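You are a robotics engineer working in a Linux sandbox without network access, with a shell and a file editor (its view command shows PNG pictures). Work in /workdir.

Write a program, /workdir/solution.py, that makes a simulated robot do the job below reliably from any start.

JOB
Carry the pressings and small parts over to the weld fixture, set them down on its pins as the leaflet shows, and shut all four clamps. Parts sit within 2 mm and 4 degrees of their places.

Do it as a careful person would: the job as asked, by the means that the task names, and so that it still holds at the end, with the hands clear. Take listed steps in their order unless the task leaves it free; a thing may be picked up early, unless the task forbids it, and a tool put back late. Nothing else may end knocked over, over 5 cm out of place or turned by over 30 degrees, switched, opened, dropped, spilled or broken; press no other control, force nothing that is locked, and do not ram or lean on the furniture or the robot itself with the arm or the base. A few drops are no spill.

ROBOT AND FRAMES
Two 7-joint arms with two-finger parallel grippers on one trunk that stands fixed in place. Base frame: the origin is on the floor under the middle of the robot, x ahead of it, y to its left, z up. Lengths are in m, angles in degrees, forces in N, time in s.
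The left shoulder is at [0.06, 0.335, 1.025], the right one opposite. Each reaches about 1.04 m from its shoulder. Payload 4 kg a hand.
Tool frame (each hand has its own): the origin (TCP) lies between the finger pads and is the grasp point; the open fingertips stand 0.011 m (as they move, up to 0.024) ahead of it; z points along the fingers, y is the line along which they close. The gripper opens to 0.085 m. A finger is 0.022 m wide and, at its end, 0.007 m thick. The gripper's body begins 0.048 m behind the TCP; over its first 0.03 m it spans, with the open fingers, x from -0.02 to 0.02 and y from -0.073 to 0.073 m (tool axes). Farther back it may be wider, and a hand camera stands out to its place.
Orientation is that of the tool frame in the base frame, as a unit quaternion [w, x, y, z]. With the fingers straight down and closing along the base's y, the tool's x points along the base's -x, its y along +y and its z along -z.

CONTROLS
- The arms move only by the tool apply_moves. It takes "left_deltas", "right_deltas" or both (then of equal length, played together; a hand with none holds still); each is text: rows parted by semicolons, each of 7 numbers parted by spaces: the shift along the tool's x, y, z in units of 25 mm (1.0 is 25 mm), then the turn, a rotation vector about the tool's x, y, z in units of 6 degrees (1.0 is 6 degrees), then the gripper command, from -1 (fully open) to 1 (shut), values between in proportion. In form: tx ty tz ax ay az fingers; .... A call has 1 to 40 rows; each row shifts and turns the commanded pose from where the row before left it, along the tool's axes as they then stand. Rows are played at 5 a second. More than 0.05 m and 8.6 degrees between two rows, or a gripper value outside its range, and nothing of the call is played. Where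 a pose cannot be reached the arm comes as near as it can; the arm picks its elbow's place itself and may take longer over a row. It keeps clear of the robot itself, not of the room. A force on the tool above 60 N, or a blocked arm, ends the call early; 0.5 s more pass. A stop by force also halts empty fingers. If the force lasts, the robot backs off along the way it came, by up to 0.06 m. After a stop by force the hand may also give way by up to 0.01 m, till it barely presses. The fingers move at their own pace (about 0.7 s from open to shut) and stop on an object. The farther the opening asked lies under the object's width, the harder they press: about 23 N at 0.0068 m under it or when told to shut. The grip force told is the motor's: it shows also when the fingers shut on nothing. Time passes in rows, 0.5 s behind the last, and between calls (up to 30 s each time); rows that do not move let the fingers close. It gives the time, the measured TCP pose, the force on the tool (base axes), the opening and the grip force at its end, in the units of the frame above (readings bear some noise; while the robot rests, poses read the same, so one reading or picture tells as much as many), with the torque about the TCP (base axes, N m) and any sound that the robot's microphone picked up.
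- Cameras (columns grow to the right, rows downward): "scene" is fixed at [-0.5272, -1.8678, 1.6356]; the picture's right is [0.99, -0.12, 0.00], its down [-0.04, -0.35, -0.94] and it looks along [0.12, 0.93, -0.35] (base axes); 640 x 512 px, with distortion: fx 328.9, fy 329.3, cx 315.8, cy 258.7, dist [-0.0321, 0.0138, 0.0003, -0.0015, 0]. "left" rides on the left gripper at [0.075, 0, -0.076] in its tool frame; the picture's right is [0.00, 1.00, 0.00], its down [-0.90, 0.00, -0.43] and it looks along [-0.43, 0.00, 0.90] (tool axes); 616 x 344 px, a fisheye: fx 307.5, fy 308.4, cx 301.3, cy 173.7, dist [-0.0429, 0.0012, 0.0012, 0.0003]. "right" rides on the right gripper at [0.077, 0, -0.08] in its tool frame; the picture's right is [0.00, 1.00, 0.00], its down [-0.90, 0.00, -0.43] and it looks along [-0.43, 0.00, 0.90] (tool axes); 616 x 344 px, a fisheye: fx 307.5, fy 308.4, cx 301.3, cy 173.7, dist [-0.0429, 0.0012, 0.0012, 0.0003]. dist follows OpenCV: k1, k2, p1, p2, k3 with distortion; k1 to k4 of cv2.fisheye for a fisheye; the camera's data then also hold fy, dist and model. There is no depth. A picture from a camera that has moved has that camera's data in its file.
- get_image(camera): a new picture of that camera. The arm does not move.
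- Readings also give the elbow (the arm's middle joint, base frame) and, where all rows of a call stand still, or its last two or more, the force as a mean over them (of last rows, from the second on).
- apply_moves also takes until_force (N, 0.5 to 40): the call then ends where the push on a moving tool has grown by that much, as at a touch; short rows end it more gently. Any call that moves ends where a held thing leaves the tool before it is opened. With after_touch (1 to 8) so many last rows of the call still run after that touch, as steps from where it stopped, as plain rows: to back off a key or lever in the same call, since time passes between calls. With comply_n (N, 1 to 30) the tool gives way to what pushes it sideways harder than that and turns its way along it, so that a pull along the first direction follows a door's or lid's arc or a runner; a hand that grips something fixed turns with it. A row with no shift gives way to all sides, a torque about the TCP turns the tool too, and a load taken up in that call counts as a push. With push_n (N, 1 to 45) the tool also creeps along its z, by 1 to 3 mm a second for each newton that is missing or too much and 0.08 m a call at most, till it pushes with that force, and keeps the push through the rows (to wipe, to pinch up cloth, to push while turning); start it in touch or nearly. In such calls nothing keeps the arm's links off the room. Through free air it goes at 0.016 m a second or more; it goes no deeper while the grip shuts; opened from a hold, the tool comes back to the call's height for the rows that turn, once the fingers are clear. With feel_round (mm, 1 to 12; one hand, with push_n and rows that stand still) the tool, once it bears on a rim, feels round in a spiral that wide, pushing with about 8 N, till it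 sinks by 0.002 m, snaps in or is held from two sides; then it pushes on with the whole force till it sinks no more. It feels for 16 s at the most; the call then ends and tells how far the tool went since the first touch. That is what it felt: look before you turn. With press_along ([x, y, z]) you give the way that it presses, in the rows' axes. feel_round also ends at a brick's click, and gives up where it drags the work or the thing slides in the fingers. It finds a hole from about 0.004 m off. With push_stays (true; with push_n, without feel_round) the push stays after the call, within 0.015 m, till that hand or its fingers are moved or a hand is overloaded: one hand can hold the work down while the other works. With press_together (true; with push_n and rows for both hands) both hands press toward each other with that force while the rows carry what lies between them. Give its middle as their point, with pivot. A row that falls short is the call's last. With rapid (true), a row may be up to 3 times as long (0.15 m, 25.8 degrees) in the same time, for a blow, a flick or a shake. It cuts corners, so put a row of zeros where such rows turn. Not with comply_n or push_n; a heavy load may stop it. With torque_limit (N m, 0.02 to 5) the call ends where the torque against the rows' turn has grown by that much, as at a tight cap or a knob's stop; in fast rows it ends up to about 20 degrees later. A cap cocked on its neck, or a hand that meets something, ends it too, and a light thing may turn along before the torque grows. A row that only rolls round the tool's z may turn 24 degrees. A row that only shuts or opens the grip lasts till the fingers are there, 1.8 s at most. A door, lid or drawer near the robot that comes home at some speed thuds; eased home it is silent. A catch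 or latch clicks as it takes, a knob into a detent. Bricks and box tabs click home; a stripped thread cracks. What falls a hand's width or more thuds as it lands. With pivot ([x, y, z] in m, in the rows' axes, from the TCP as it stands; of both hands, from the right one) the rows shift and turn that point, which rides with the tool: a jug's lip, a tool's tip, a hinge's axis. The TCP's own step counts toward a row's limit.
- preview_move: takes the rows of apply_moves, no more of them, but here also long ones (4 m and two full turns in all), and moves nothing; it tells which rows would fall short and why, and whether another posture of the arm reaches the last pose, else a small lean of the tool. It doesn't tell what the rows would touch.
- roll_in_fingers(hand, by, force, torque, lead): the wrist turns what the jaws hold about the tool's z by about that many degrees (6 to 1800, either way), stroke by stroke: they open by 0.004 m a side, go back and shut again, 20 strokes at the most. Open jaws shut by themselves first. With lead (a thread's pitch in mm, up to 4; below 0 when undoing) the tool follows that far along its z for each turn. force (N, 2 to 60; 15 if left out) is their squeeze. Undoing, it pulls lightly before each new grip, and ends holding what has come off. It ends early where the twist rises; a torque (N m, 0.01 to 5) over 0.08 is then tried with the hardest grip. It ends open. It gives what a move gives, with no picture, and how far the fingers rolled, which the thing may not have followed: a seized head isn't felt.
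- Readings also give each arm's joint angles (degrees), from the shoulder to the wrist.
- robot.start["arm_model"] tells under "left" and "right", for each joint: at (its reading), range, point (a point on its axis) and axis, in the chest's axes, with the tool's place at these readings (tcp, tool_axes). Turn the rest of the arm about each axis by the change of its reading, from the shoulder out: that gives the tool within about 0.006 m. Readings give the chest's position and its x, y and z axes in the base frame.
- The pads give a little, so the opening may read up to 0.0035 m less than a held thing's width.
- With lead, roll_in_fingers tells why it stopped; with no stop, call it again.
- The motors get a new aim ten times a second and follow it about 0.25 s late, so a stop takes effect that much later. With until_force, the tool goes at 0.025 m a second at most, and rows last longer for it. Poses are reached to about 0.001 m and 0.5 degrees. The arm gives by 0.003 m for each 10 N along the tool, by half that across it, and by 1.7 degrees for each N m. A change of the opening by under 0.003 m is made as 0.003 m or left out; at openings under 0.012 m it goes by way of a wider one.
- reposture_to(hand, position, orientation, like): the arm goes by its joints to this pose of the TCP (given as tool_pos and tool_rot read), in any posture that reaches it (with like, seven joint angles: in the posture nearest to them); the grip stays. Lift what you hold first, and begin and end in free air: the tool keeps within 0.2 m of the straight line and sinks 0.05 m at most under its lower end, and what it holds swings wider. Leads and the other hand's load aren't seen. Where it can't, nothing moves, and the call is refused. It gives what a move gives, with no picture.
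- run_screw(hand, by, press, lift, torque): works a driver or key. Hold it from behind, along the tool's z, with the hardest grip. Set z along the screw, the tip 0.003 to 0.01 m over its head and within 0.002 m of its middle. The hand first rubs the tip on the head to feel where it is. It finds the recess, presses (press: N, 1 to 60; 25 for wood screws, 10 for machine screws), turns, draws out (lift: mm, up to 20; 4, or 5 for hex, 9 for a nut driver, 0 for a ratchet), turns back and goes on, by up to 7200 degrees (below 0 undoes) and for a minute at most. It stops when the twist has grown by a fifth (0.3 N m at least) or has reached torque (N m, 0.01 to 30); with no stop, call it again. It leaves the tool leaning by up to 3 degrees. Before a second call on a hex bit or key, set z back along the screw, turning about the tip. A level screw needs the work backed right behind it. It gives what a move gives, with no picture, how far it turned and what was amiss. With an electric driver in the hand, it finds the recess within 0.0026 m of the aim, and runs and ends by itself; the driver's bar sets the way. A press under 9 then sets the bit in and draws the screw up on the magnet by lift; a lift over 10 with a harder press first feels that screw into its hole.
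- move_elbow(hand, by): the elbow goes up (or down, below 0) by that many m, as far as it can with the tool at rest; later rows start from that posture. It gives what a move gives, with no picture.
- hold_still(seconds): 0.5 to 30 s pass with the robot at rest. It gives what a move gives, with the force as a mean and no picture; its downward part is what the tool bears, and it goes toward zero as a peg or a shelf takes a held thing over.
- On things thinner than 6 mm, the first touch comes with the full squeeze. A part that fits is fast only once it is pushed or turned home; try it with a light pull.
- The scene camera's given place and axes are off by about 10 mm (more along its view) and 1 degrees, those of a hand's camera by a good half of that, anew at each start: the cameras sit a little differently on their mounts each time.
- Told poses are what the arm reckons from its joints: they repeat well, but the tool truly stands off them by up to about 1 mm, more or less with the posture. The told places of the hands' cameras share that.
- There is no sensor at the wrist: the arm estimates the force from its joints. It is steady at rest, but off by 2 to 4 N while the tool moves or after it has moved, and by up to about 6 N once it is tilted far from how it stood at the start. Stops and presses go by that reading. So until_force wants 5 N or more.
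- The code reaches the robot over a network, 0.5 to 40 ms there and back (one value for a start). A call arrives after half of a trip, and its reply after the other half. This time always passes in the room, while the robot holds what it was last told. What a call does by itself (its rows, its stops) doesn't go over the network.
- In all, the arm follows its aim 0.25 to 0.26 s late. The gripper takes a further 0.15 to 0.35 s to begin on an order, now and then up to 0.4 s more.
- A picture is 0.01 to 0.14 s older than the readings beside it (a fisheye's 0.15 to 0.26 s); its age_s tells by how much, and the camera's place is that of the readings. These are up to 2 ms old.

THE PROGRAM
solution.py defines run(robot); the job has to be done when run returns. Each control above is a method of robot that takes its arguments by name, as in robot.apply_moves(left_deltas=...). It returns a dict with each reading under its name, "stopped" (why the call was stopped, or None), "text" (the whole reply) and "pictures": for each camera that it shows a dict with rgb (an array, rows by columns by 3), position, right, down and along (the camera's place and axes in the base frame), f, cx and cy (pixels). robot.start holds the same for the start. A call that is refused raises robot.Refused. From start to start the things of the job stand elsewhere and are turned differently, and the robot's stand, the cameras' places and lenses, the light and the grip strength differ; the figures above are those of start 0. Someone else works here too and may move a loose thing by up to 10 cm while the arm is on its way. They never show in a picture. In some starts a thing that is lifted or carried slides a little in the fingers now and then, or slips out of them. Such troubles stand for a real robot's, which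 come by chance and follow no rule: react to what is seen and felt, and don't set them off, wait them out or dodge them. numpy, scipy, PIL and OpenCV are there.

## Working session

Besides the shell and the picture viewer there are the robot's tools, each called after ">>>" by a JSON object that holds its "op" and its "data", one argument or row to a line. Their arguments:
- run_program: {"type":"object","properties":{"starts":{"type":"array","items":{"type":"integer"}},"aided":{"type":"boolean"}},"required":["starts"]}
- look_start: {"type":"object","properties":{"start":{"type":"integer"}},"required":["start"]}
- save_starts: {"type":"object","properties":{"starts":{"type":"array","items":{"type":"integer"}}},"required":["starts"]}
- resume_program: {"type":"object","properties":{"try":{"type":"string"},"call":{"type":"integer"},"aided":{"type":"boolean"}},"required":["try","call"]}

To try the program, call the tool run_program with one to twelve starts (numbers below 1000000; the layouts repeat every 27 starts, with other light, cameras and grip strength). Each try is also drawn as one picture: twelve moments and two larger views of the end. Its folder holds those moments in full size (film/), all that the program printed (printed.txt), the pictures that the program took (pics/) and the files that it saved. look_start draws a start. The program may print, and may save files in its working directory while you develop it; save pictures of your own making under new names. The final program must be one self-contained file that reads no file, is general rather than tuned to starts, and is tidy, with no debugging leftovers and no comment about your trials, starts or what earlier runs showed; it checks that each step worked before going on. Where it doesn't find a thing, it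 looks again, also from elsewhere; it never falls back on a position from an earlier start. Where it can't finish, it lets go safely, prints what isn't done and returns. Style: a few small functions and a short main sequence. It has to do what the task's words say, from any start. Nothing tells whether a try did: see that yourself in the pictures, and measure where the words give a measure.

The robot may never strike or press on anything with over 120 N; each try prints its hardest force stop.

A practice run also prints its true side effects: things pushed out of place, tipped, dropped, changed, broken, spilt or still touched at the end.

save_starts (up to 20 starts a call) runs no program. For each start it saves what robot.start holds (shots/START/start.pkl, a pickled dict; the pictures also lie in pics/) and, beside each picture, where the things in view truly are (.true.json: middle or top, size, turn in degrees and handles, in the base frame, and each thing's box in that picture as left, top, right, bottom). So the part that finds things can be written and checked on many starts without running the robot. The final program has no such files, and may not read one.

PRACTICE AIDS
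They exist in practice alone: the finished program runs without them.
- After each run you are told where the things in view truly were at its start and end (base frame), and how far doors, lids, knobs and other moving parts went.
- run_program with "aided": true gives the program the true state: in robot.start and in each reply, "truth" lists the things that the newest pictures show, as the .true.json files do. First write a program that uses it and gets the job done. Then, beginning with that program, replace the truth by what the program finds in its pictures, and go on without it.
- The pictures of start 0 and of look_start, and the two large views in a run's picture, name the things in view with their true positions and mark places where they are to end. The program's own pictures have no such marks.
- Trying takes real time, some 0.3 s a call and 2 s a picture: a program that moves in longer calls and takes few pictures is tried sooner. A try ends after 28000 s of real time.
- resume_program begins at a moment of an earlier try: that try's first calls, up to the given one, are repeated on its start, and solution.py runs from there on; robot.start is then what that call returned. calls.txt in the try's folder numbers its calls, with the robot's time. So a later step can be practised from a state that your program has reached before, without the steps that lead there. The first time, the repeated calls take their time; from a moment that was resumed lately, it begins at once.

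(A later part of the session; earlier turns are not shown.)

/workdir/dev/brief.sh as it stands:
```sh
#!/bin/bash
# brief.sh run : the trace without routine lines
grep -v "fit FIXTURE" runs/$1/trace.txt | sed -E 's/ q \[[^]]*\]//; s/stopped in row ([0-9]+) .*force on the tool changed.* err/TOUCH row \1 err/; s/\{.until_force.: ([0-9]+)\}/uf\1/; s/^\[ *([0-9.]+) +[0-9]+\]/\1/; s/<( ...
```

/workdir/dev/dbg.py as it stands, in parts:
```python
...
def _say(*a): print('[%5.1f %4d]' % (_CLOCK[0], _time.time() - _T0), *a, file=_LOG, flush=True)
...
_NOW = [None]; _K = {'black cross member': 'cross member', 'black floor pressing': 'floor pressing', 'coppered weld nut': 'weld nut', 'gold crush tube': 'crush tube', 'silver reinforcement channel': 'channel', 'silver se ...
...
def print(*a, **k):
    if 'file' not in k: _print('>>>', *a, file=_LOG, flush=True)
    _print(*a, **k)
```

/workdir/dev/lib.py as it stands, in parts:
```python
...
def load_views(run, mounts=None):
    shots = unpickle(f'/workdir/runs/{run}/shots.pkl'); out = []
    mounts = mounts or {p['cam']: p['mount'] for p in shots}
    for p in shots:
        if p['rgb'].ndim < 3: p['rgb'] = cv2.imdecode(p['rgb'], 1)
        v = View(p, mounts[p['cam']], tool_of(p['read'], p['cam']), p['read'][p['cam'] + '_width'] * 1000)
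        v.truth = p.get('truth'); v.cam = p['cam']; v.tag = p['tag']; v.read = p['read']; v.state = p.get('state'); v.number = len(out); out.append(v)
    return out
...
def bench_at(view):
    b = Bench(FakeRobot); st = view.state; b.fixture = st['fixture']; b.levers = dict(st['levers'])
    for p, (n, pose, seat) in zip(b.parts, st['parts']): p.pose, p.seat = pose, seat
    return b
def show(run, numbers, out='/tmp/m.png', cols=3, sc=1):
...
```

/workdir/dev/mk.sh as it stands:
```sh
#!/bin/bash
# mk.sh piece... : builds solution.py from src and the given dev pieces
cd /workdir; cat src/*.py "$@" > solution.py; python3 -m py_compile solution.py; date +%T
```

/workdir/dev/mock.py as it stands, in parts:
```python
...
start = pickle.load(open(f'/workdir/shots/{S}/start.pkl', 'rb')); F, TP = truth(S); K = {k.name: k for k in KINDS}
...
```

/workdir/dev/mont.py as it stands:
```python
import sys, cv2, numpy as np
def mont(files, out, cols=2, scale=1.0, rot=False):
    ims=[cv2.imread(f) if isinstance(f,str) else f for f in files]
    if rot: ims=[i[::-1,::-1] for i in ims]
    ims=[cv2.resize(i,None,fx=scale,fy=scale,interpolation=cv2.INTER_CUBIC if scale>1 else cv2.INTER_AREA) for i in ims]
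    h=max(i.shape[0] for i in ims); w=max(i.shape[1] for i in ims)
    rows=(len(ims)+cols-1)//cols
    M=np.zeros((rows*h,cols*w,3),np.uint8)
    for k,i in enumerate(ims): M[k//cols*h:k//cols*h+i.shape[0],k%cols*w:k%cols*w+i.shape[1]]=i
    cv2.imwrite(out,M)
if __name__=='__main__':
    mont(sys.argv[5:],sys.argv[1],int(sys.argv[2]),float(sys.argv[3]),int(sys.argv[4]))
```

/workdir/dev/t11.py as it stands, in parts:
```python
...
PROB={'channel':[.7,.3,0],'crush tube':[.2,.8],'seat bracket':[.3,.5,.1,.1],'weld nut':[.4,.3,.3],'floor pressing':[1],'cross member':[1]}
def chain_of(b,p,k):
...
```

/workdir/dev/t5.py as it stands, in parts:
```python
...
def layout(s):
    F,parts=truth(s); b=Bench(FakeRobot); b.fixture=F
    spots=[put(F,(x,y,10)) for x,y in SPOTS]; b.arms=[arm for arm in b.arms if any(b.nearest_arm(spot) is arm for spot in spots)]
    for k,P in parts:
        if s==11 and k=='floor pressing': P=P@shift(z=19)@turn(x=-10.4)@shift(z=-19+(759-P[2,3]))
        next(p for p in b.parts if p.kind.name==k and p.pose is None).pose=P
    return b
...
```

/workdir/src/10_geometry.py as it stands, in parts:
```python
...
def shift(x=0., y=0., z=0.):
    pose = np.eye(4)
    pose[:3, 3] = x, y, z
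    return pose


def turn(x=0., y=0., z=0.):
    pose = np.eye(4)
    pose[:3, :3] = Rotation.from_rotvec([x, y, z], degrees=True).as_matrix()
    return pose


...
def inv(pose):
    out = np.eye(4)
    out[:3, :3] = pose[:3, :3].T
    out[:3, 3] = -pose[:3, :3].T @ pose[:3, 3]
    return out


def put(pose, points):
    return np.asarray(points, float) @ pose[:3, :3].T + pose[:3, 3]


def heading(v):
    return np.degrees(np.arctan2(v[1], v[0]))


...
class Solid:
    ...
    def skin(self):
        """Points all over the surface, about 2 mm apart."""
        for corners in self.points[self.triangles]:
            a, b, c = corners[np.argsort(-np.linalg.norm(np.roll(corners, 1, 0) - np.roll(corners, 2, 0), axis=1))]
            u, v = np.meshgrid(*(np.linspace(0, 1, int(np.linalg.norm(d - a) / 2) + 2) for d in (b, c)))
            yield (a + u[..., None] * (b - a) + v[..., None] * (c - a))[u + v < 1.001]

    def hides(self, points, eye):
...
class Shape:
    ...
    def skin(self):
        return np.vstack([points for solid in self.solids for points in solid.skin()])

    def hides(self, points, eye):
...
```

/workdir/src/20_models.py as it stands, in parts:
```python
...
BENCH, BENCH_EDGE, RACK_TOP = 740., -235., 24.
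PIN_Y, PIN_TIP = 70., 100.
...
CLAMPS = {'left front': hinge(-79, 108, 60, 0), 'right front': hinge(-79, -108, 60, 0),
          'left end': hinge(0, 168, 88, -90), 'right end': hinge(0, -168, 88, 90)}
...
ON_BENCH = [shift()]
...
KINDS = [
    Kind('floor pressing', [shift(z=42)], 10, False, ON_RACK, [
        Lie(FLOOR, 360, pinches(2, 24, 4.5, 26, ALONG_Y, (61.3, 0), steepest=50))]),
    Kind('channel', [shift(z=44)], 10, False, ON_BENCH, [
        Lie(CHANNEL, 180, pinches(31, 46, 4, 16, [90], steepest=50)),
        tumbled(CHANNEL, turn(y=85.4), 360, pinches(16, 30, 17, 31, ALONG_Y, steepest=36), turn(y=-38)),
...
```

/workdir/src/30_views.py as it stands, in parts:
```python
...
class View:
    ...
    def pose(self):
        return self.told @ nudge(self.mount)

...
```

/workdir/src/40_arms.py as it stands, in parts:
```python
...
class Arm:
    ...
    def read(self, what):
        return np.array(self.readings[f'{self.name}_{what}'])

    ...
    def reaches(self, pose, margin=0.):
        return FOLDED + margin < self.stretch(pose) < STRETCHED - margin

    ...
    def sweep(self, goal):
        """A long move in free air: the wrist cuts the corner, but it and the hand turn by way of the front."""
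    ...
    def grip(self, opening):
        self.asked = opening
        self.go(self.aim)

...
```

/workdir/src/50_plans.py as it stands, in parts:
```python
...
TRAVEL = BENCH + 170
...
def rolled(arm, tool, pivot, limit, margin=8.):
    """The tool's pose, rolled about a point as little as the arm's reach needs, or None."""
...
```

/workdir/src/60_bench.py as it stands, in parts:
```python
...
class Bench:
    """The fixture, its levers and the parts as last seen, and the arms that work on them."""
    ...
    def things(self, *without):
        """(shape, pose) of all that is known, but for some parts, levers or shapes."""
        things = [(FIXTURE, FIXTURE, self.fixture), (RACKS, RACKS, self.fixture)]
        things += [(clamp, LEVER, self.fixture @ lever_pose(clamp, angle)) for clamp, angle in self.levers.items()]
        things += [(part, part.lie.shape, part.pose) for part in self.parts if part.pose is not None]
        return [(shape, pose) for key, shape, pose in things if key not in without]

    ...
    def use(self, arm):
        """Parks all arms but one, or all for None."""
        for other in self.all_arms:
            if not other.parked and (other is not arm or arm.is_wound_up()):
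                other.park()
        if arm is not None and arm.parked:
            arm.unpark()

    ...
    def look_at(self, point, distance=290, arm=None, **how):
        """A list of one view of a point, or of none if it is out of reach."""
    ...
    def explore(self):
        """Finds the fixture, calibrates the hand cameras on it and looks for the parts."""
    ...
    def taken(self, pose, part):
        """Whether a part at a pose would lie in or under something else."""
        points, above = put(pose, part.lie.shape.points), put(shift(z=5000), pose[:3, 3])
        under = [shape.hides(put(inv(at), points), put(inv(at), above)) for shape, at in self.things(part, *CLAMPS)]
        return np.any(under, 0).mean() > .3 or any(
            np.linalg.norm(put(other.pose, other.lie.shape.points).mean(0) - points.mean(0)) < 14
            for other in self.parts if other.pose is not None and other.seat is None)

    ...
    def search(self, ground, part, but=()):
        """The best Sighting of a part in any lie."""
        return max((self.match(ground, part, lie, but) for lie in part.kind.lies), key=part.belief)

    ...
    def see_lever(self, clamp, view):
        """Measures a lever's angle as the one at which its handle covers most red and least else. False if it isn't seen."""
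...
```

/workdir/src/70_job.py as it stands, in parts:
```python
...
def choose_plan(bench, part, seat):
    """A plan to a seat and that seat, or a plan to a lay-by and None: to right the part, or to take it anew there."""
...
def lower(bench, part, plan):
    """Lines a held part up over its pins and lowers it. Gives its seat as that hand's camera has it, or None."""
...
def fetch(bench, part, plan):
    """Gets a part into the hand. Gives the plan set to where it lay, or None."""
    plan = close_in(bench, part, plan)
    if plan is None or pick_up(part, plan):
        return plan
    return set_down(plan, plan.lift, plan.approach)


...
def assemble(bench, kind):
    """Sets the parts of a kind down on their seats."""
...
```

```bash
cd /workdir && dev/brief.sh 017_start109 | awk '$1>=1460 && $1<=1640' | grep -v "fit\|match\|look" | cut -c1-200
```

```text
1466.4 SOUGHT crush tube True TUBE [31.4 206.4 -0.4] yaw 0.4 tilt 0.0
1466.4 PLAN TUBE [31.4 206.4 -0.4] yaw 0.4 tilt 0.0 cost 41.6 left w 17.3 tilt 64 twist -57 73 to [-0. 70. 48.5] yaw 30.0 tilt 0.0 out [-35. 35. 24.] [0. 90. 8.]
1466.4 PLAN TUBE [31.4 206.4 -0.4] yaw 0.4 tilt 0.0 cost 37.5 left w 17.3 tilt 64 twist -57 1 to [-0. 300. 0.] yaw -0.0 tilt 0.0 out [-35. 35. 24.] [0. 90. 8.]
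1473.6 move sweep<close_in 16 err [-0.1 0.2 1.2 0.2 -0.3 -0.4] F [-0.4 -0.6 2.9] w 85.1 at [-12. 249. 204.] 
1476.7 move close_in<fetch 4 err [0.2 0. -0. -0.1 0.1 0.3] F [-0.3 1. 3.3] w 31.5 at [-13. 250. 104.] 
1482.6 move pick_up<fetch 21 uf10 err [-0.2 -0.1 -0.5 -0.1 0.1 0.3] F [-0.8 -0.4 3.4] w 31.5 at [22. 216. 34.] 
1483.8 move grip<pick_up 1 err [0.1 0.1 -0.5 -0.2 0.1 0.2] F [-0.7 -1.5 4.] w 17.5 at [22. 216. 35.] 
1489.9 move pick_up<fetch 28 uf20 err [-0.4 -0.9 -0.4 -0.1 -0. 0.2] F [-0.3 -0.1 3.2] w 17.5 at [22. 307. 87.] 
1491.2 move pick_up<fetch 4 err [-0.4 -0.6 -0.6 -0.1 -0. 0.2] F [-0.6 -0.1 2.] w 17.5 at [22. 307. 204.] 
1496.2 move sweep<lower 18 err [1.1 -0.9 1.4 -0.2 -0. -0.2] F [0.1 0.2 3.9] w 17.5 at [-10. 65. 208.] 
1496.2 in hand [2.4 71.9 174.] yaw 29.9 tilt 0.4 slid [1.3 -0.1 1. 0. -0.2 0.]
1498.5 move lower 3 err [-0.5 0. -0.2 0.1 0. 0.2] F [-0.4 -0.2 5.2] w 17.5 at [-12. 62. 147.] 
1498.5 in hand [0.3 70.2 113.7] yaw 30.1 tilt 0.4 slid [1.5 0. 1.1 0. -0.1 -0.]
1503.3 move lower 15 uf10 err [-0.2 0.6 -0.1 -0.1 0.3 -0.2] F [2. -1.5 4.7] w 17.5 at [-12. 62. 82.] 
1504.4 move grip<let_go 1 err [-0.7 0.1 -0.9 0.1 0.1 0.] F [-0.2 -0.9 4.] w 30.8 at [-13. 62. 82.] 
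1506.5 move let_go 4 err [-0.4 -0.1 -0.8 0.1 0. -0.] F [-0.7 -0.8 4.1] w 30.8 at [-14. 62. 147.] 
1508.7 move climb<let_go 3 err [-0.5 -0.2 -0.4 0.1 0. -0.] F [-0.1 -1. 4.] w 30.8 at [-11. 64. 207.] 
1508.7 PLAN TUBE [-185.8 106.6 -0.4] yaw 0.5 tilt 0.0 cost 1.5 left w 17.3 tilt 20 twist 11 35 to [0. -70. 45.5] yaw -0.0 tilt 0.0 out [0. 0. 0.] [0. 0. 0.]
1512.0 move sweep<close_in 12 err [-0.5 0.7 -0.4 -0.2 0.5 0.2] F [1.7 0.9 3.8] w 84.7 at [-192. 107. 211.] 
1514.6 move close_in<fetch 5 err [-1.5 -0.5 0.2 0.4 -0.3 -0.3] F [0.8 1. 2.8] w 31.5 at [-192. 109. 85.] 
1518.3 move pick_up<fetch 10 uf10 err [0.2 0. 0.2 -0.3 -0.2 0.2] F [1.7 1.2 3.5] w 31.5 at [-191. 107. 40.] 
1519.6 move grip<pick_up 1 err [0.3 -0.1 0.1 -0.3 -0.2 0.2] F [1.8 1.2 3.7] w 17.1 at [-191. 107. 40.] 
1521.9 move pick_up<fetch 9 uf20 err [0.2 -0.4 -0.1 -0.3 -0.2 0.2] F [0. 1. 1.9] w 17.1 at [-191. 108. 86.] 
1523.5 move pick_up<fetch 5 err [0.7 -0.8 -0.5 -0.3 -0. 0.1] F [2.6 1. 2.] w 17.1 at [-190. 108. 211.] 
1526.0 move sweep<lower 9 err [-0.7 0.6 -0.4 -0.5 0.2 0.1] F [-0.3 -0.7 2.6] w 17.1 at [-6. -71. 211.] 
1526.0 in hand [0.3 -70.4 170.2] yaw -0.3 tilt 0.4 slid [0.5 0.4 -0.2 0. -0. -0.]
1528.2 move lower 2 err [0.5 0.1 -0.1 -0.2 -0. 0.2] F [1.1 0.7 2.9] w 17.1 at [-5. -71. 152.] 
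1528.2 in hand [-0.4 -70.7 110.4] yaw -0.2 tilt 0.3 slid [0.5 0.3 -0.3 0. 0. 0.]
1533.0 move lower 15 uf10 err [0. -0.2 -0.1 0.3 -0.1 -0.1] F [1. -2.1 4.7] w 17.1 at [-5. -71. 86.] 
1534.3 move grip<let_go 1 err [-0.2 -0.9 0.6 0.3 -0.1 -0.1] F [0.7 1.4 3.4] w 31.5 at [-5. -70. 86.] 
1535.6 move let_go 4 err [-0.8 -0.5 0.6 0.2 -0.2 0.] F [0.6 0.1 2.] w 31.5 at [-6. -70. 150.] 
1537.9 move climb<let_go 3 err [0.2 0.8 0.5 -0.4 -0.2 0.3] F [1.5 0.9 2.5] w 31.5 at [-5. -71. 210.] 
1537.9 PLAN CROSS [-1.8 -385.4 23.6] yaw 89.9 tilt 0.0 cost 8.8 right w 44 tilt 20 twist 2 68 to [0. 0. 44.] yaw -0.0 tilt 0.0 out [0. 0. 0.] [0. 0. 0.]
1546.7 move sweep<park 40 err [1. -0.7 2.2 -0.4 -0. 0.1] F [1.7 0.8 3.3] w 31.5 at [-434. 511. 318.] 
1556.8 reposture left park<use True [-54 -15 -7 120 -4 55 8]
1559.4 reposture right unpark<use True [-1 17 0 88 0 65 1]
1561.4 move sweep<close_in 7 err [0. 0.2 -0.1 0.1 -0.2 0.2] F [-0.4 -2. -2.] w 85.1 at [-2. -386. 206.] 
1564.5 move close_in<fetch 4 err [-0.4 -0.2 -0.2 0.1 -0.1 -0.] F [-0.1 1.9 -0.7] w 60.0 at [-3. -385. 105.] 
1568.2 move pick_up<fetch 10 uf10 err [-0.3 -0.2 0.8 0. -0.2 0.1] F [1.3 1.7 -0.5] w 60.0 at [-2. -385. 59.] 
1570.0 move grip<pick_up 1 err [-0.1 0. 0.4 0. -0.1 0.1] F [0.1 1.3 1.] w 43.7 at [-2. -386. 60.] 
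1572.4 move pick_up<fetch 9 uf20 err [-0. 0.2 0.7 0. -0.1 0.1] F [-2. 0.6 -4.5] w 43.7 at [-1. -386. 104.] 
1573.7 move pick_up<fetch 4 err [-0.2 0.6 0.3 0. -0.2 0.1] F [-1.8 1.6 -5.9] w 43.7 at [-2. -386. 206.] 
1577.5 move sweep<lower 16 err [-1. 1. -0.2 -0.1 -0. 0.2] F [-1.4 -0.1 -3.6] w 43.7 at [-1. -1. 206.] 
1577.5 in hand [0.7 0.4 169.5] yaw -0.2 tilt 3.0 slid [-0.1 1.1 -0.1 -0.1 -0. -0.]
1579.6 move lower 2 err [0.2 -0. -0.5 0. -0.2 -0.2] F [-1.2 1.2 -3.5] w 43.7 at [0. -1. 148.] 
1579.6 in hand [-0.7 0.1 111.6] yaw 0.3 tilt 0.1 slid [-0.3 0.7 0.7 0.1 -0. -0.]
1583.8 move lower 15 uf10 FAIL TOUCH row 12 err [9.1 0.1 -26.1 0. 0.4 0.3] F [-0.2 1. -1.6] w 43.7 at [0. -1. 107.] 
1585.9 move lower 8 uf25 err [0.7 0.5 -0.5 0.2 -0.1 -0.2] F [0.2 1. -5.3] w 43.7 at [1. -0. 147.] 
1587.3 move sweep<lower 3 err [0.9 -0.1 -0.1 0. 0.1 -0.3] F [0.5 2.6 -5.5] w 42.6 at [-2. 0. 206.] 
1587.3 in hand [0.6 2.3 165.4] yaw 0.3 tilt 6.7 slid [0.2 2.1 -3.6 6. -0. -0.]
1589.5 move lower 2 err [-0.1 0.3 -1.1 -0.1 -0.2 -0.] F [-0.6 0.2 -6.2] w 42.6 at [-1. 2. 152.] 
1589.5 in hand [0. -0.8 110.5] yaw -0.0 tilt 2.1 slid [-0.1 2.1 -3.9 6.1 -0. -0.]
1593.6 move lower 15 uf10 FAIL TOUCH row 12 err [6.4 -0.5 -27.8 -0.7 -0.2 -0.3] F [-2.4 -0.1 -2.6] w 42.2 at [-0. 2. 113.] 
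1595.7 move lower 8 uf25 err [0.7 -0.5 0.6 0.1 0. -0.1] F [2.7 1.3 -5.9] w 42.2 at [-2. 3. 151.] 
1597.1 move sweep<lower 3 err [0.6 -0.3 0.9 0.3 0. 0.1] F [-1. -0.9 -4.3] w 42.2 at [-4. 3. 209.] 
1597.1 in hand [-0.1 5.4 170.6] yaw -0.0 tilt 12.3 slid [0.2 6.6 -2.2 17.3 -0. 0.]
1599.5 move lower 3 err [-0.1 0.3 -1.1 -0.1 -0.2 0.2] F [-1.3 -0.2 -5.4] w 42.2 at [-5. 5. 150.] 
1599.5 in hand [-0.8 -5.4 114.9] yaw -0.2 tilt 18.8 slid [-0. -0. 0. 0. 0. 0.]
1602.0 move lower 4 err [-0.3 0.9 0.4 -0. 0.2 0.1] F [-1.2 1.1 -6.3] w 42.2 at [1. -0. 147.] 
1602.0 in hand [0.3 -0.3 110.5] yaw -0.1 tilt 0.0 slid [0. -0. -0. 0. 0. 0.]
1606.3 move lower 15 uf10 FAIL TOUCH row 11 err [13.2 -0.1 -30.7 0. 0.6 -0.3] F [1.7 4.2 -2.9] w 42.2 at [-1. -2. 113.] 
1608.2 move lower 7 uf25 err [-0.7 -0.2 -0.5 0.1 -0.8 -0.1] F [-2.5 0.8 -4.5] w 42.2 at [-1. -5. 147.] 
1609.6 move sweep<lower 3 err [-1.3 -0.2 0.4 0.2 -0.7 -0.1] F [-1.1 1.4 -2.6] w 42.2 at [-3. -3. 205.] 
1609.6 in hand [-1.2 3.4 164.5] yaw -0.2 tilt 14.8 slid [-0.3 6.1 -3.9 15.2 -0. -0.]
1612.6 move lower 3 err [0.8 0.4 -0.3 -0.1 0.3 0.] F [-0.9 2.7 -4.4] w 42.2 at [-4. 5. 151.] 
1612.6 in hand [0.6 0.4 111.9] yaw -0.2 tilt 5.9 slid [0.1 5.3 -3.1 14.4 -0. -0.]
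1616.5 move lower 15 uf10 FAIL TOUCH row 11 err [1. 2.1 -34.8 -1.2 -0.3 -0.] F [-0.1 -2.1 -2.6] w 41.4 at [-3. 5. 118.] 
1618.9 move lower 7 uf25 err [1.6 -0.2 0.2 0.7 0.2 -0.2] F [-0.9 -0.1 -4.4] w 41.0 at [-4. 9. 150.] 
1620.5 move put_back 2 FAIL REACH err [-1.9 -3.6 19.4 -0.1 0.2 0.1] F [-0.9 -0.2 -6.5] w 41.0 at [-6. 9. 186.] 
1622.8 move sweep<put_back 16 FAIL stopped in row 7 (right hand): the held thing left the tool; the commanded pose is now the err [-8.5 -228.9 7.3 11.5 -5.8 -50.8] F [0.2 1.6 0.] w 0.0 at [-6. -157. 1
1623.8 move detour<put_back 2 err [-0.1 0.1 -0.5 0.1 -0.1 -0.2] F [0.4 -1.2 -2.1] w 0.0 at [-7. -157. 257.] 
1625.9 reposture right detour<put_back True [8 36 20 68 -16 58 13]
1627.0 move detour<put_back 3 err [0.3 -0.7 1.3 -0.1 0. 0.] F [0.4 -1.2 0.1] w 0.0 at [-1. -385. 205.] 
1627.7 move grip<set_down 1 err [0.1 -0.6 0.7 -0.1 0. 0.] F [0.3 -1.5 0.] w 0.0 at [-1. -385. 205.] 
1629.3 move grip<set_down 1 err [0.2 -0.8 0.5 -0.1 0. 0.] F [0.3 -1.5 0.] w 60.4 at [-1. -385. 206.] 
1630.0 move climb<set_down 1 err [0.2 -0.8 0.5 -0.1 0. 0.] F [0.3 -1.2 0.] w 60.4 at [-1. -385. 206.] 
1630.0 SEEK cross member
```

```bash
cd /workdir && cat > dev/slips.py <<'E'
import sys,re,glob,subprocess
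n=0;c=0
for d in sorted(glob.glob('/workdir/runs/01[3-9]*')+glob.glob('/workdir/runs/0[2-9][0-9]*')):
    run=d.split('/')[-1]
    if len(sys.argv)>1 and run[:3] not in sys.argv: continue
    txt=subprocess.run(['/workdir/dev/brief.sh',run],capture_output=True,text=True).stdout.split('\n'); n+=1; name='';t0=0;at0=None
    for l in txt:
        if ' PLAN ' in l: name=l.split()[2]
        m=re.search(r' at \[(\S+) (\S+) (\S+)\]',l)
        if 'grip<pick_up' in l or 'grip<take' in l: t0=float(l.split()[0]); at0=[float(x) for x in m.groups()]; c+=1
        if 'left the tool' in l and m and at0:
            at=[float(x) for x in m.groups()]; print(run,name,l.split()[2],'dt %.1f'%(float(l.split()[0])-t0-.5),'from',at0,'d',[round(a-b) for a,b in zip(at,at0)])
print(n,'runs',c,'grips')
E
python3 dev/slips.py
```

```text
013_start10 seat pick_up dt 3.2 from [-75.0, 310.0, 30.0] d [0, 0, 153]
013_start16 channel pick_up dt 3.3 from [-172.0, -365.0, 30.0] d [-1, -1, 170]
013_start24 weld pick_up dt 3.2 from [-189.0, -26.0, 31.0] d [0, 0, 159]
013_start6 seat pick_up dt 7.0 from [8.0, 239.0, 37.0] d [-62, 63, 170]
014_start2 channel pick_up dt 3.4 from [-172.0, -328.0, 30.0] d [0, 0, 150]
015_start1 BRACKET pick_up<fetch dt 3.1 from [95.0, -256.0, 39.0] d [0, -1, 140]
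015_start13 NUT pick_up<fetch dt 3.1 from [152.0, -298.0, 31.0] d [0, -1, 139]
015_start17 NUT raise_lever<shut dt 61.3 from [-198.0, -442.0, 31.0] d [90, 551, 105]
015_start17 NUT raise_lever<shut dt 87.9 from [-198.0, -442.0, 31.0] d [90, 550, 104]
015_start17 NUT raise_lever<shut dt 114.8 from [-198.0, -442.0, 31.0] d [91, 549, 105]
016_start10 BRACKET pick_up<pick_up dt 3.3 from [-75.0, 310.0, 30.0] d [0, 0, 171]
016_start21 CHANNEL pick_up<pick_up dt 1.5 from [45.0, -262.0, 28.0] d [-25, -19, 27]
016_start21 TUBE pick_up<pick_up dt 1.0 from [72.0, 218.0, 41.0] d [1, -1, 27]
016_start21 TUBE1 sweep dt 8.1 from [-140.0, -44.0, 29.0] d [46, 304, 171]
016_start23 BRACKET pick_up<pick_up dt 2.0 from [30.0, 297.0, 38.0] d [1, 0, 45]
016_start25 FLOOR sweep<lower dt 21.4 from [-10.0, 445.0, 53.0] d [72, -434, 178]
016_start25 BRACKET pick_up<pick_up dt 3.3 from [-84.0, 248.0, 31.0] d [-1, -1, 115]
016_start25 BRACKET pick_up<fetch dt 5.3 from [-56.0, -265.0, 31.0] d [0, -1, 56]
016_start25 NUT1 sweep dt 5.2 from [-141.0, 158.0, 28.0] d [7, 172, 172]
017_start109 TUBE pick_up<fetch dt 5.3 from [21.0, 243.0, 34.0] d [-12, 48, 172]
017_start109 CROSS sweep<put_back dt 52.3 from [-2.0, -386.0, 60.0] d [-4, 229, 136]
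017_start111 CHANNEL pick_up<fetch dt 3.5 from [-161.0, -451.0, 29.0] d [-1, 1, 165]
017_start118 TUBE sweep<lower dt 4.0 from [-214.0, 320.0, 40.0] d [5, -4, 171]
017_start129 TUBE sweep<lower dt 5.6 from [-180.0, -3.0, 41.0] d [175, -66, 171]
017_start131 BRACKET pick_up<fetch dt 1.7 from [177.0, -290.0, 39.0] d [0, 0, 44]
017_start132 CHANNEL sweep<lower dt 5.1 from [-197.0, -266.0, 30.0] d [71, 99, 170]
017_start133 TUBE pick_up<fetch dt 3.4 from [126.0, 493.0, 41.0] d [-1, -1, 169]
017_start133 TUBE1 pick_up<fetch dt 0.8 from [117.0, 464.0, 28.0] d [0, 0, 23]
017_start133 BRACKET pick_up<fetch dt 2.1 from [-58.0, -266.0, 29.0] d [0, 0, 45]
017_start133 NUT pick_up<fetch dt 1.3 from [-197.0, -71.0, 30.0] d [1, -1, 39]
48 runs 535 grips
```

```bash
cd /workdir && cat > /tmp/t_lev.py <<'E'
exec(open('/workdir/dev/lib.py').read())
V=load_views('017_start109'); last=None
for v in V[20:262]:
    b=bench_at(v)
    if b.see_lever('left end',v) and b.levers['left end']!=last: last=b.levers['left end']; print(v.number,v.tag,v.read['clock'],last)
E
python3 /tmp/t_lev.py; dev/brief.sh 017_start109 | awk '$1>=179 && $1<=290' | grep -v "fit\|match\|look" | cut -c1-200
```

```text
27 close_in<fetch 201.9 95.0
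58 look_at<seek 370.6 52.5
61 look_at<inspect 385.6 55.0
64 look_at<seek 401.3 52.5
65 look_at<inspect 407.6 55.0
68 look_at<seek 421.6 52.5
72 look_at<inspect 439.2 55.0
76 look_at<seek 458.9 52.5
80 look_at<inspect 476.4 55.0
88 look_at<seek 533.7 52.5
89 look_at<seek 537.0 55.0
114 look_at<seek 694.7 52.5
118 look_at<inspect 713.5 55.0
126 look_at<seek 773.0 52.5
127 look_at<seek 776.2 55.0
152 look_at<seek 932.4 52.5
154 look_at<inspect 944.9 55.0
157 look_at<seek 957.1 52.5
161 look_at<inspect 975.0 55.0
164 look_at<inspect 988.5 52.5
165 look_at<inspect 995.7 55.0
168 look_at<seek 1007.9 52.5
172 look_at<inspect 1025.4 55.0
180 look_at<seek 1064.4 52.5
181 look_at<seek 1067.7 55.0
207 look_at<seek 1237.7 52.5
210 look_at<inspect 1250.8 55.0
218 look_at<seek 1287.8 52.5
219 look_at<seek 1291.1 55.0
245 look_at<seek 1454.2 52.5
247 look_at<inspect 1463.4 55.0
252 lower<carry 1499.6 57.5
253 let_go<carry 1507.6 55.0
256 lower<carry 1527.0 47.5
179.0 move climb<let_go 3 err [-0.4 -0.1 0. 0.2 0.2 0.] F [1. 0. -2.1] w 46.0 at [-0. -6. 199.] 
179.0 PLAN TUBE [24.2 230.7 -0.4] yaw -1.3 tilt 0.0 cost 13.0 left w 17.3 tilt 64 twist -95 73 to [-0. 70. 48.5] yaw 30.0 tilt 0.0 out [-12. 48. 24.] [-12. 48. 24.]
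189.0 move sweep<park 32 err [2.5 -0.2 0.7 0.2 0.1 0.1] F [-0.2 0.2 -0.4] w 46.0 at [-433. -572. 320.] 
192.7 reposture right park<use True [10 -22 36 121 21 59 -24]
195.7 reposture left unpark<use True [-1 17 -1 88 0 65 0]
200.9 move sweep<close_in 23 err [1. 0.2 -0.2 0. 0.2 0.] F [-0.7 0.1 1.] w 84.7 at [9. 291. 205.] 
203.8 move close_in<fetch 4 err [-0.6 -0.2 0.1 -0. 0.2 0.1] F [-1.1 -0.5 1.1] w 31.5 at [9. 291. 103.] 
209.7 move pick_up<fetch 21 uf10 err [-0.1 0. 0.3 -0.2 -0.3 0.3] F [-0.1 1.5 1.9] w 31.5 at [21. 243. 34.] 
211.0 move grip<pick_up 1 err [-0.3 0.1 0.4 -0. -0.2 0.2] F [-0.2 1.6 1.9] w 17.9 at [21. 243. 34.] 
215.6 move pick_up<fetch 20 uf20 err [0.4 0.4 -0.5 -0.1 -0.3 0.2] F [-1. 0.4 0.6] w 17.9 at [9. 291. 104.] 
216.8 move pick_up<fetch 4 FAIL stopped in row 4 (left hand): the held thing left the tool; the commanded pose is now the err [1.3 0.2 -0.9 -0. -0.4 0.2] F [-1.9 0.8 1.8] w 0.0 at [9. 291. 206.] 
217.5 move grip<set_down 1 err [-0. 0. 0.1 -0.1 -0.2 -0.] F [-2.3 1. 1.8] w 0.0 at [9. 291. 206.] 
219.2 move grip<set_down 1 err [-0. -0.1 0.2 -0.1 -0.2 -0.] F [-2.2 1.1 1.7] w 30.8 at [9. 291. 206.] 
220.0 move climb<set_down 1 err [-0. -0.1 0.2 -0.1 -0.2 -0.] F [-2.3 1.1 1.7] w 30.8 at [9. 291. 206.] 
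220.0 SEEK crush tube
240.6 SOUGHT crush tube True TUBE [31.3 206.5 -0.4] yaw -2.1 tilt 0.0
240.6 PLAN TUBE [31.3 206.5 -0.4] yaw -2.1 tilt 0.0 cost inf
240.6 PLAN TUBE [31.3 206.5 -0.4] yaw -2.1 tilt 0.0 cost inf
240.6 SEEK crush tube
265.1 SOUGHT crush tube True TUBE [31.4 206.4 -0.4] yaw -0.3 tilt 0.0
265.1 PLAN TUBE [31.4 206.4 -0.4] yaw -0.3 tilt 0.0 cost 31.7 left w 17.3 tilt 64 twist -58 73 to [-0. 70. 48.5] yaw 30.0 tilt 0.0 out [-35. 35. 24.] [0. 90. 8.]
265.1 PLAN TUBE [31.4 206.4 -0.4] yaw -0.3 tilt 0.0 cost 27.6 left w 17.3 tilt 64 twist -58 1 to [-0. 300. 0.] yaw -0.0 tilt 0.0 out [-35. 35. 24.] [0. 90. 8.]
271.8 move sweep<close_in 16 err [0.5 0.2 -0.3 0.3 -0.3 -0.1] F [-0.9 -0.3 2.2] w 85.1 at [-12. 250. 205.] 
274.4 move close_in<fetch 4 err [0.1 -0.6 -0.1 -0.2 -0.3 0.2] F [-0.1 -0.1 1.6] w 31.2 at [-12. 251. 103.] 
277.5 move pick_up<fetch 21 uf10 FAIL TOUCH row 7 err [24.6 1.5 -68.1 -0. 0. 0.1] F [-2.1 1.7 2.] w 31.5 at [-14. 250. 86.] 
278.2 move grip<set_down 1 err [0.2 -0.3 0.2 -0.2 -0. 0.1] F [-3.9 0.9 2.] w 31.9 at [-14. 250. 86.] 
278.9 move grip<set_down 1 err [0.2 -0.3 0.2 -0.2 -0. 0.1] F [-3.9 0.9 2.1] w 31.9 at [-14. 250. 86.] 
280.5 move climb<set_down 5 err [1.4 -1.1 0. 0.1 0. 0.1] F [-0.4 -0.2 1.7] w 31.2 at [-11. 251. 205.] 
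280.5 SEEK crush tube
```

```bash
cd /workdir && dev/brief.sh 017_start109 | awk '$1>=349 && $1<=369' | grep -v "match\|look" | cut -c1-200; cat > /tmp/v.py <<'E'
exec(open('/workdir/dev/lib.py').read())
show('017_start109',[36,56,57,58],cols=2)
E
python3 /tmp/v.py
```

```text
349.9 SOUGHT crush tube True TUBE [31.3 206.3 -0.4] yaw -0.2 tilt 0.0
349.9 PLAN TUBE [31.3 206.3 -0.4] yaw -0.2 tilt 0.0 cost 36.3 left w 17.3 tilt 64 twist -58 73 to [-0. 70. 48.5] yaw 30.0 tilt 0.0 out [-35. 35. 24.] [0. 90. 8.]
349.9 PLAN TUBE [31.3 206.3 -0.4] yaw -0.2 tilt 0.0 cost 32.2 left w 17.3 tilt 64 twist -58 1 to [-0. 300. 0.] yaw -0.0 tilt 0.0 out [-35. 35. 24.] [0. 90. 8.]
357.3 move sweep<close_in 16 err [1.7 -1. 0. 0.4 -0.1 0.4] F [-1. -1. 1.9] w 85.1 at [-11. 250. 206.] 
357.3 fit TUBE refit<measure q 0.95 moved [-0.7 0.3 0. 0. 0. 0.] [31. 207. -0.4] yaw -45.2 tilt 0.0 
361.0 move close_in<fetch 4 err [1. -0. -0.7 -0.1 0.3 -0.1] F [-1.7 -1.3 2.7] w 31.2 at [-13. 251. 105.] 
361.0 fit TUBE refit<measure q 0.66 moved [0.4 -0. 0. 0. 0. 0.] [31.2 206.7 -0.4] yaw -45.2 tilt 0.0 
364.2 move pick_up<fetch 21 uf10 FAIL TOUCH row 8 err [21.7 0.9 -66.7 -0.5 -0. 0.2] F [-3.4 0. 2.3] w 31.5 at [-14. 251. 83.] 
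364.9 move grip<set_down 1 err [-0. -0.1 -0. 0. 0. 0.] F [-3.8 -0.4 2.1] w 31.5 at [-14. 251. 83.] 
365.6 move grip<set_down 1 err [-0. -0.1 -0. 0. 0. 0.] F [-3.8 -0.4 2.1] w 31.5 at [-14. 251. 83.] 
367.9 move climb<set_down 5 err [0.9 -1. 0.6 0.1 -0.5 0.] F [-1.6 -0.9 2.2] w 31.2 at [-11. 251. 205.] 
367.9 SEEK crush tube
```

View /tmp/m.png

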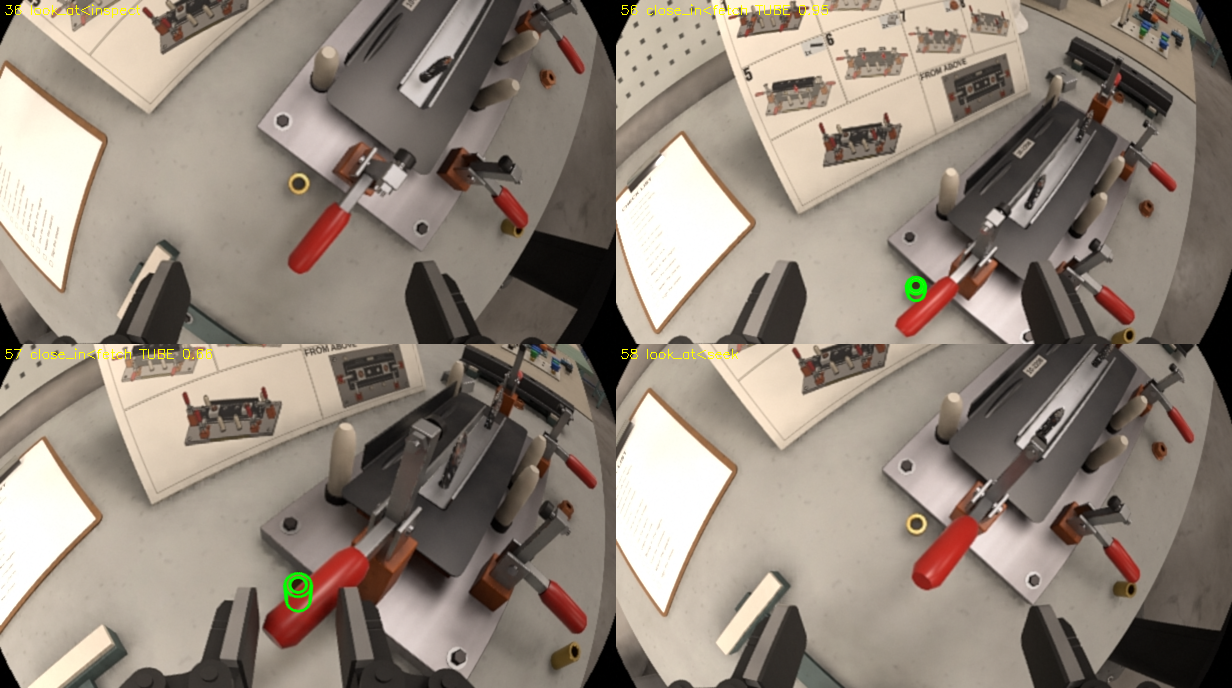

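```bash
cd /workdir && cat dev/t11.py; cat dev/t5.py
```

```text
"""can a part that has fallen near its place be brought to its seat? (planning only)"""
src=open('/workdir/dev/t5.py').read(); exec(src[:src.index("if __name__")])
NEXT={'channel':{1:0,2:1},'crush tube':{1:0},'seat bracket':{1:2,2:0,3:0},'weld nut':{1:2,2:0}}
PROB={'channel':[.7,.3,0],'crush tube':[.2,.8],'seat bracket':[.3,.5,.1,.1],'weld nut':[.4,.3,.3],'floor pressing':[1],'cross member':[1]}
def chain_of(b,p,k):
    log=[]
    for n in range(6):
        COSTS.clear(); pl,seat=choose_plan(b,p,k); L=[i for i,l in enumerate(p.kind.lies) if l is p.lie][0]; log.append('L%d:%s'%(L,'/'.join('%.0f'%c for c in COSTS)))
        if pl is None: return False,log
        if seat is not None: return True,log
        if tilt_of(pl.goal)>5:
            M=NEXT[p.kind.name][L]; p.lie=p.kind.lies[M]; h=heading(pl.goal[:3,0])
            p.pose=shift(*(p.kind.lies[L].shape.foot(pl.goal))[:2],BENCH)@turn(z=h+90*(p.kind.name=='seat bracket' and L==3))
        else: p.pose=pl.goal
    return False,log
rng=np.random.default_rng(int(sys.argv[1])); only=sys.argv[2]; N=0; bad=0
for s in map(int,sys.argv[3:]):
    b=layout(s); F=b.fixture; b.parts=[p for p in b.parts if p.pose is not None]
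    for kind in KINDS:
        for k,p in enumerate(sorted([p for p in b.parts if p.kind is kind],key=lambda p:-(inv(F)@p.pose)[1,3])):
            home=p.pose
            if kind.rests is ON_BENCH and (only=='all' or only in kind.name):
                room=b.room(p)
                for tries in range(50):
                    p.lie=kind.lies[rng.choice(len(kind.lies),p=PROB[kind.name])]
                    p.pose=shift(*home[:2,3]+rng.normal(size=2)*(15 if kind.name=='channel' else 35),BENCH)@turn(z=heading(home[:3,0])+(rng.normal()*10 if kind.name=='channel' else rng.uniform(0,360)))
                    pts=put(p.pose,p.lie.shape.skin); l=put(inv(F),pts)
                    if room.tree.query(pts,distance_upper_bound=3)[0].min()>2 and l[:,0].mean()>-230 and l[:,0].max()<185: break
                at=inv(F)@p.pose; ok,log=chain_of(b,p,k); N+=1; bad+=not ok
                if not ok or len(log)>3: print(s,kind.name,at[:2,3].round(),round(heading(at[:3,0])),'OK' if ok else 'FAIL',*log,flush=True)
            p.pose=F@kind.seats[k]; p.seat=k; p.lie=kind.lies[0]
print('cases',N,'failed',bad)
exec(open('/workdir/dev/lib.py').read())
def tl(p): return 180-tilt_of(p)
def layout(s):
    F,parts=truth(s); b=Bench(FakeRobot); b.fixture=F
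    spots=[put(F,(x,y,10)) for x,y in SPOTS]; b.arms=[arm for arm in b.arms if any(b.nearest_arm(spot) is arm for spot in spots)]
    for k,P in parts:
        if s==11 and k=='floor pressing': P=P@shift(z=19)@turn(x=-10.4)@shift(z=-19+(759-P[2,3]))
        next(p for p in b.parts if p.kind.name==k and p.pose is None).pose=P
    return b
_pm=plan_move; COSTS=[]
def plan_move(*a):
    r=_pm(*a); COSTS.append(r[0]); return r
def dry(b,say=print,limit=0):
    F=b.fixture; worst=0
    for kind in KINDS:
        mine=sorted([p for p in b.parts if p.kind is kind],key=lambda p:-(inv(F)@p.pose)[1,3])
        for k,p in enumerate(mine):
            for n in range(4):
                t=time.time(); COSTS.clear(); pl,seat=choose_plan(b,p,k); loc=(inv(F)@p.pose)[:2,3].round()
                if pl is None: say('   %-15s'%kind.name,loc,'NO PLAN',round(time.time()-t,1)); break
                lo=pl.lower[0]@inv(pl.hold.pose)
                if COSTS[0]>limit or n: say('   %-15s'%kind.name,loc,'cost',np.round(COSTS,1),pl.arm.name,'w',pl.hold.width,'tilt %.0f'%tl(pl.hold.pose),'tw %.0f %.0f'%(pl.arm.twist(pl.lift[0]),pl.arm.twist(pl.lower[0])),'drop %.0f roll %.0f/%.0f'%(lo[2,3]-pl.goal[2,3],tilt_of(pl.lift[0]@inv(pl.hold.pose)),tilt_of(lo)),
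                 'out',(pl.approach[1]-pl.approach[0])[:3,3].round().any()*1,(pl.lift[1]-pl.lift[0])[:3,3].round().any()*1,'t %.1f'%(time.time()-t),'' if seat is not None else ('STAGE',(inv(F)@pl.goal)[:2,3].round()))
                p.pose=pl.goal
                if seat is not None: break
            p.pose=F@kind.seats[k]; p.seat=k
    for c in CLAMPS:
        pl=plan_clamp(b.room(c),b.arms,F@CLAMPS[c],95); b.levers[c]=0
        if pl is None: say('   NO CLAMP PLAN',c)
if __name__=='__main__':
    for s in map(int,sys.argv[1:]):
        b=layout(s); print('start',s,b.fixture[:2,3].round(),round(heading(b.fixture[:3,0])),flush=True); dry(b,limit=13)
```

```bash
cd /workdir && cat > dev/t12.py <<'E'
"""planning coverage for parts that have fallen beside or onto the fixture. usage: t12.py seed starts..."""
src=open('/workdir/dev/t11.py').read(); exec(src[:src.index("rng=np")])
if 'VAR' in os.environ: exec(open(os.environ['VAR']).read())
rng=np.random.default_rng(int(sys.argv[1])); tally={}
REG={'beside':(0,(-140,130),(-230,230)),'plate':(16,(-98,88),(-186,186)),'floor':(44,(-48,58),(-138,138)),'cross':(74,(-16,16),(-128,128))}
t0=time.time()
for s in map(int,sys.argv[2:]):
    b=layout(s); F=b.fixture; b.parts=[p for p in b.parts if p.pose is not None]
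    for kind in KINDS:
        for k,p in enumerate(sorted([p for p in b.parts if p.kind is kind],key=lambda p:-(inv(F)@p.pose)[1,3])):
            if kind.rests is ON_BENCH and kind.name!='channel' and k==0:
              for reg,(z,X,Y) in REG.items():
                if reg=='cross' and kind.name=='crush tube': continue
                room=b.room(p); p.pose=p.pose
                for tries in range(300):
                    p.lie=kind.lies[rng.choice(len(kind.lies),p=PROB[kind.name])]
                    p.pose=F@shift(rng.uniform(*X),rng.uniform(*Y),z)@turn(z=rng.uniform(0,360))
                    pts=put(p.pose,p.lie.shape.skin[::5]); up=pts[pts[:,2]>BENCH+z+3]
                    if room.tree.query(up,distance_upper_bound=3)[0].min()>1.5 and not b.taken(p.pose,p) and not any(sh.hides(put(inv(at),up[::9]),put(inv(at),up[0]+(0,0,5000))).mean()>.05 for sh,at in b.things(p,*CLAMPS)): break
                else: continue
                at=inv(F)@p.pose; ok,log=chain_of(b,p,k); first=min(float(x) for x in log[0].split(':')[1].split('/'))
                t=tally.setdefault((kind.name,reg),[0,0,0]); t[0]+=1; t[1]+=ok; t[2]+=ok and first<22
                if 'V' in os.environ and (not ok or first>=22): print(s,kind.name,reg,at[:2,3].round(),round(heading(at[:3,0])),'OK' if ok else 'FAIL',*log,flush=True)
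            p.pose=F@kind.seats[k]; p.seat=k; p.lie=kind.lies[0]
print({k[0][-4:]+' '+k[1]:v for k,v in tally.items()},np.sum(list(tally.values()),0),'%.0f s'%(time.time()-t0))
E
cat > /tmp/var1.py <<'E'
def rise(arm, tool, pivot, offset, roll):
    height = pivot[2] + offset[2]
    pause = max(height + 15, BENCH + PIN_TIP + 11) if pivot[2] > BENCH + 35 else height + 45
    moves = [shift(*offset) @ shift(z=z - height) for z in (height, pause, TRAVEL)]
    way = [rolled(arm, move @ tool, put(move, pivot), limit) for move, limit in zip(moves, (roll, 1.3 * roll if pivot[2] > BENCH + 35 else 13, 25))]
    return None if any(pose is None for pose in way) else [tool] + way
E
(timeout 570 python3 dev/t12.py 1 0 1 3 8 17 18 2 5 > /tmp/a.txt 2>&1 &); VAR=/tmp/var1.py V=1 timeout 570 python3 dev/t12.py 1 0 1 3 8 17 18 2 5; sleep 10; cat /tmp/a.txt
```

```text
{} 0.0 37 s
{} 0.0 37 s
```

```bash
cd /workdir && sed -i 's/ and not b.taken(p.pose,p) and not any/ and not any/' dev/t12.py && (timeout 570 python3 dev/t12.py 1 0 1 3 8 17 18 2 5 > /tmp/a.txt 2>&1 &); cd /workdir; VAR=/tmp/var1.py V=1 timeout 570 python3 dev/t12.py 1 0 1 3 8 17 18 2 5; sleep 10; cat /tmp/a.txt
```

```text
0 crush tube plate [82.  6.] 42 FAIL L0:inf/inf
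0 crush tube floor [34. 31.] -30 FAIL L1:inf/inf
0 seat bracket floor [52. 86.] -7 FAIL L1:inf/inf
0 weld nut plate [ 86. -35.] 108 FAIL L0:inf/inf
0 weld nut floor [  50. -137.] 58 FAIL L1:inf/inf
1 crush tube plate [-74. -65.] -20 FAIL L1:inf/inf
1 weld nut plate [  42. -157.] 50 FAIL L2:inf/inf
3 weld nut plate [79. 62.] 110 FAIL L2:inf/inf
8 crush tube plate [81. 94.] 166 FAIL L1:inf/inf
8 seat bracket floor [50. 81.] 8 FAIL L1:inf/inf
8 weld nut plate [87. 75.] 21 FAIL L1:inf/inf
17 crush tube plate [77. 25.] -36 FAIL L1:inf/inf
17 seat bracket floor [ 58. -67.] -161 FAIL L1:inf/inf
17 weld nut plate [ 81. -95.] 49 FAIL L2:inf/inf
18 crush tube plate [ 76. -75.] -166 FAIL L0:inf/inf
18 seat bracket plate [  73. -170.] -45 OK L0:27/22
18 seat bracket floor [ -40. -122.] -78 FAIL L3:inf/inf
2 crush tube plate [-70. -76.] 172 FAIL L1:inf/inf
2 seat bracket plate [ 57. 165.] 85 FAIL L0:inf/inf
2 seat bracket floor [54. 63.] -160 FAIL L1:inf/inf
2 weld nut beside [ 63. 204.] -28 FAIL L2:inf/inf
5 crush tube plate [ 82. -64.] -105 FAIL L1:inf/inf
5 seat bracket beside [ 42. 226.] 125 FAIL L0:inf/inf
{'tube beside': [8, 8, 8], 'tube plate': [8, 1, 1], 'tube floor': [8, 7, 7], 'cket beside': [8, 7, 7], 'cket plate': [8, 7, 6], 'cket floor': [8, 3, 3], 'cket cross': [8, 8, 8], ' nut beside': [8, 7, 7], ' nut plate': [8, 3, 3], ' nut floor': [8, 7, 7], ' nut cross': [8, 8, 8]} [88 66 65] 204 s
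{'tube beside': [8, 8, 8], 'tube plate': [8, 1, 1], 'tube floor': [8, 6, 6], 'cket beside': [8, 7, 7], 'cket plate': [8, 6, 6], 'cket floor': [8, 3, 3], 'cket cross': [8, 8, 8], ' nut beside': [8, 7, 7], ' nut plate': [8, 3, 3], ' nut floor': [8, 6, 6], ' nut cross': [8, 8, 8]} [88 63 63] 202 s
```

```bash
cd /workdir && python3 - <<'E'
p='src/50_plans.py'; s=open(p).read()
old=s[s.index("    height = pivot[2] + offset[2]\n"):s.index("    return None if any(pose is None for pose in way)")]
new='''    height, high = pivot[2] + offset[2], pivot[2] > BENCH + 35
    pause = max(height + 15, BENCH + PIN_TIP + 11) if high else height + 45
    moves = [shift(*offset) @ shift(z=z - height) for z in (height, pause, TRAVEL)]
    limits = roll, 1.3 * (roll if high else 10), 25
    way = [rolled(arm, move @ tool, put(move, pivot), limit) for move, limit in zip(moves, limits)]
'''
s=s.replace(old,new); open(p,'w').write(s)
E
cat > dev/exp_scatter.py <<'E'


# ---- experiment: let parts fall over the fixture and take pictures of where they land
def _drop(bench, part, seat, rng):
    plan, _ = choose_plan(bench, part, seat)
    plan = plan and fetch(bench, part, plan)
    if not plan: return
    a, b = put(inv(bench.fixture), plan.start[:3, 3]), part.kind.seats[seat][:3, 3]
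    while True:
        s = rng.uniform(0, 1); q = a + s * (b - a)
        if -120 < q[0] and abs(q[1]) < 205 and np.hypot(*(q - b)[:2]) > 6: break
    goal = shift(*(put(bench.fixture, q) - put(bench.fixture, b))[:2]) @ plan.lower[3]
    if not plan.arm.reaches(goal, 5): goal = plan.lower[3]
    plan.arm.sweep(goal); plan.arm.grip(plan.hold.wide); part.pose = None
    _say('DROP', part.kind.name, 'over', q.round()); plan.arm.grip(85.)
    _NOW[0] = part.kind.name
    for y, swing in ((70, 45), (70, 0), (70, -45), (-70, 45), (-70, 0), (-70, -45)):
        if (y > 0) == (q[1] > 0) or swing == 0: bench.look_at(put(bench.fixture, (-20, y, 40)), swing=swing, best_tilt=40)
def run(robot):
    bench = Bench(robot); bench.explore()
    rng = np.random.default_rng(int(abs(bench.parts[0].pose[1, 3]) * 1000)); mode = rng.choice([0, 1, 1, 2, 2, 2])
    K = {k.name: k for k in KINDS}
    first, drops = ([['floor pressing'], ['channel']], [['floor pressing', 'channel'], ['crush tube']], [['floor pressing', 'cross member'], ['seat bracket', 'weld nut']])[mode]
    try:
        for n in first: assemble(bench, K[n])
        for n in drops:
            for part in [p for p in bench.parts if p.kind.name == n and p.pose is not None]:
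                _drop(bench, part, 0 if n == 'channel' or put(inv(bench.fixture), part.pose[:3, 3])[1] > 0 else 1, rng)
    except Unfinished as e: print(e)
    bench.use(None)
E
dev/mk.sh dev/dbg.py dev/exp_scatter.py; EXP=exp_scatter.py timeout 500 python3 dev/mock.py 2 | tail -3; grep DROP runs/mock2/trace.txt
```

```text
09:13:15
MOCK 2 clock 176 bad [('cross member', '[  -0.1 -385.    24.4] yaw 90.0 tilt 0.0'), ('crush tube', '[-55.1 180.3  16.4] yaw -87.5 tilt 0.0'), ('seat bracket', '[ 98.4 501.9   0.4] yaw -15.0 tilt 0.0'), ('weld nut', '[-190.7  386.1    0.9] yaw 124.0 tilt 0.0'), ('crush tube', '[-92.7 169.9  16.4] yaw -98.1 tilt 0.0'), ('seat bracket', '[ -97.  -252.9    0.4] yaw -100.0 tilt 0.0'), ('weld nut', '[-175.  -191.9    0.9] yaw -155.0 tilt 0.0')] levers [95. 95. 95. 95.] unused faults []
[100.6   29] DROP crush tube over [-93. 170.  21.]
[131.6   31] DROP crush tube over [-55. 180.  24.]
```

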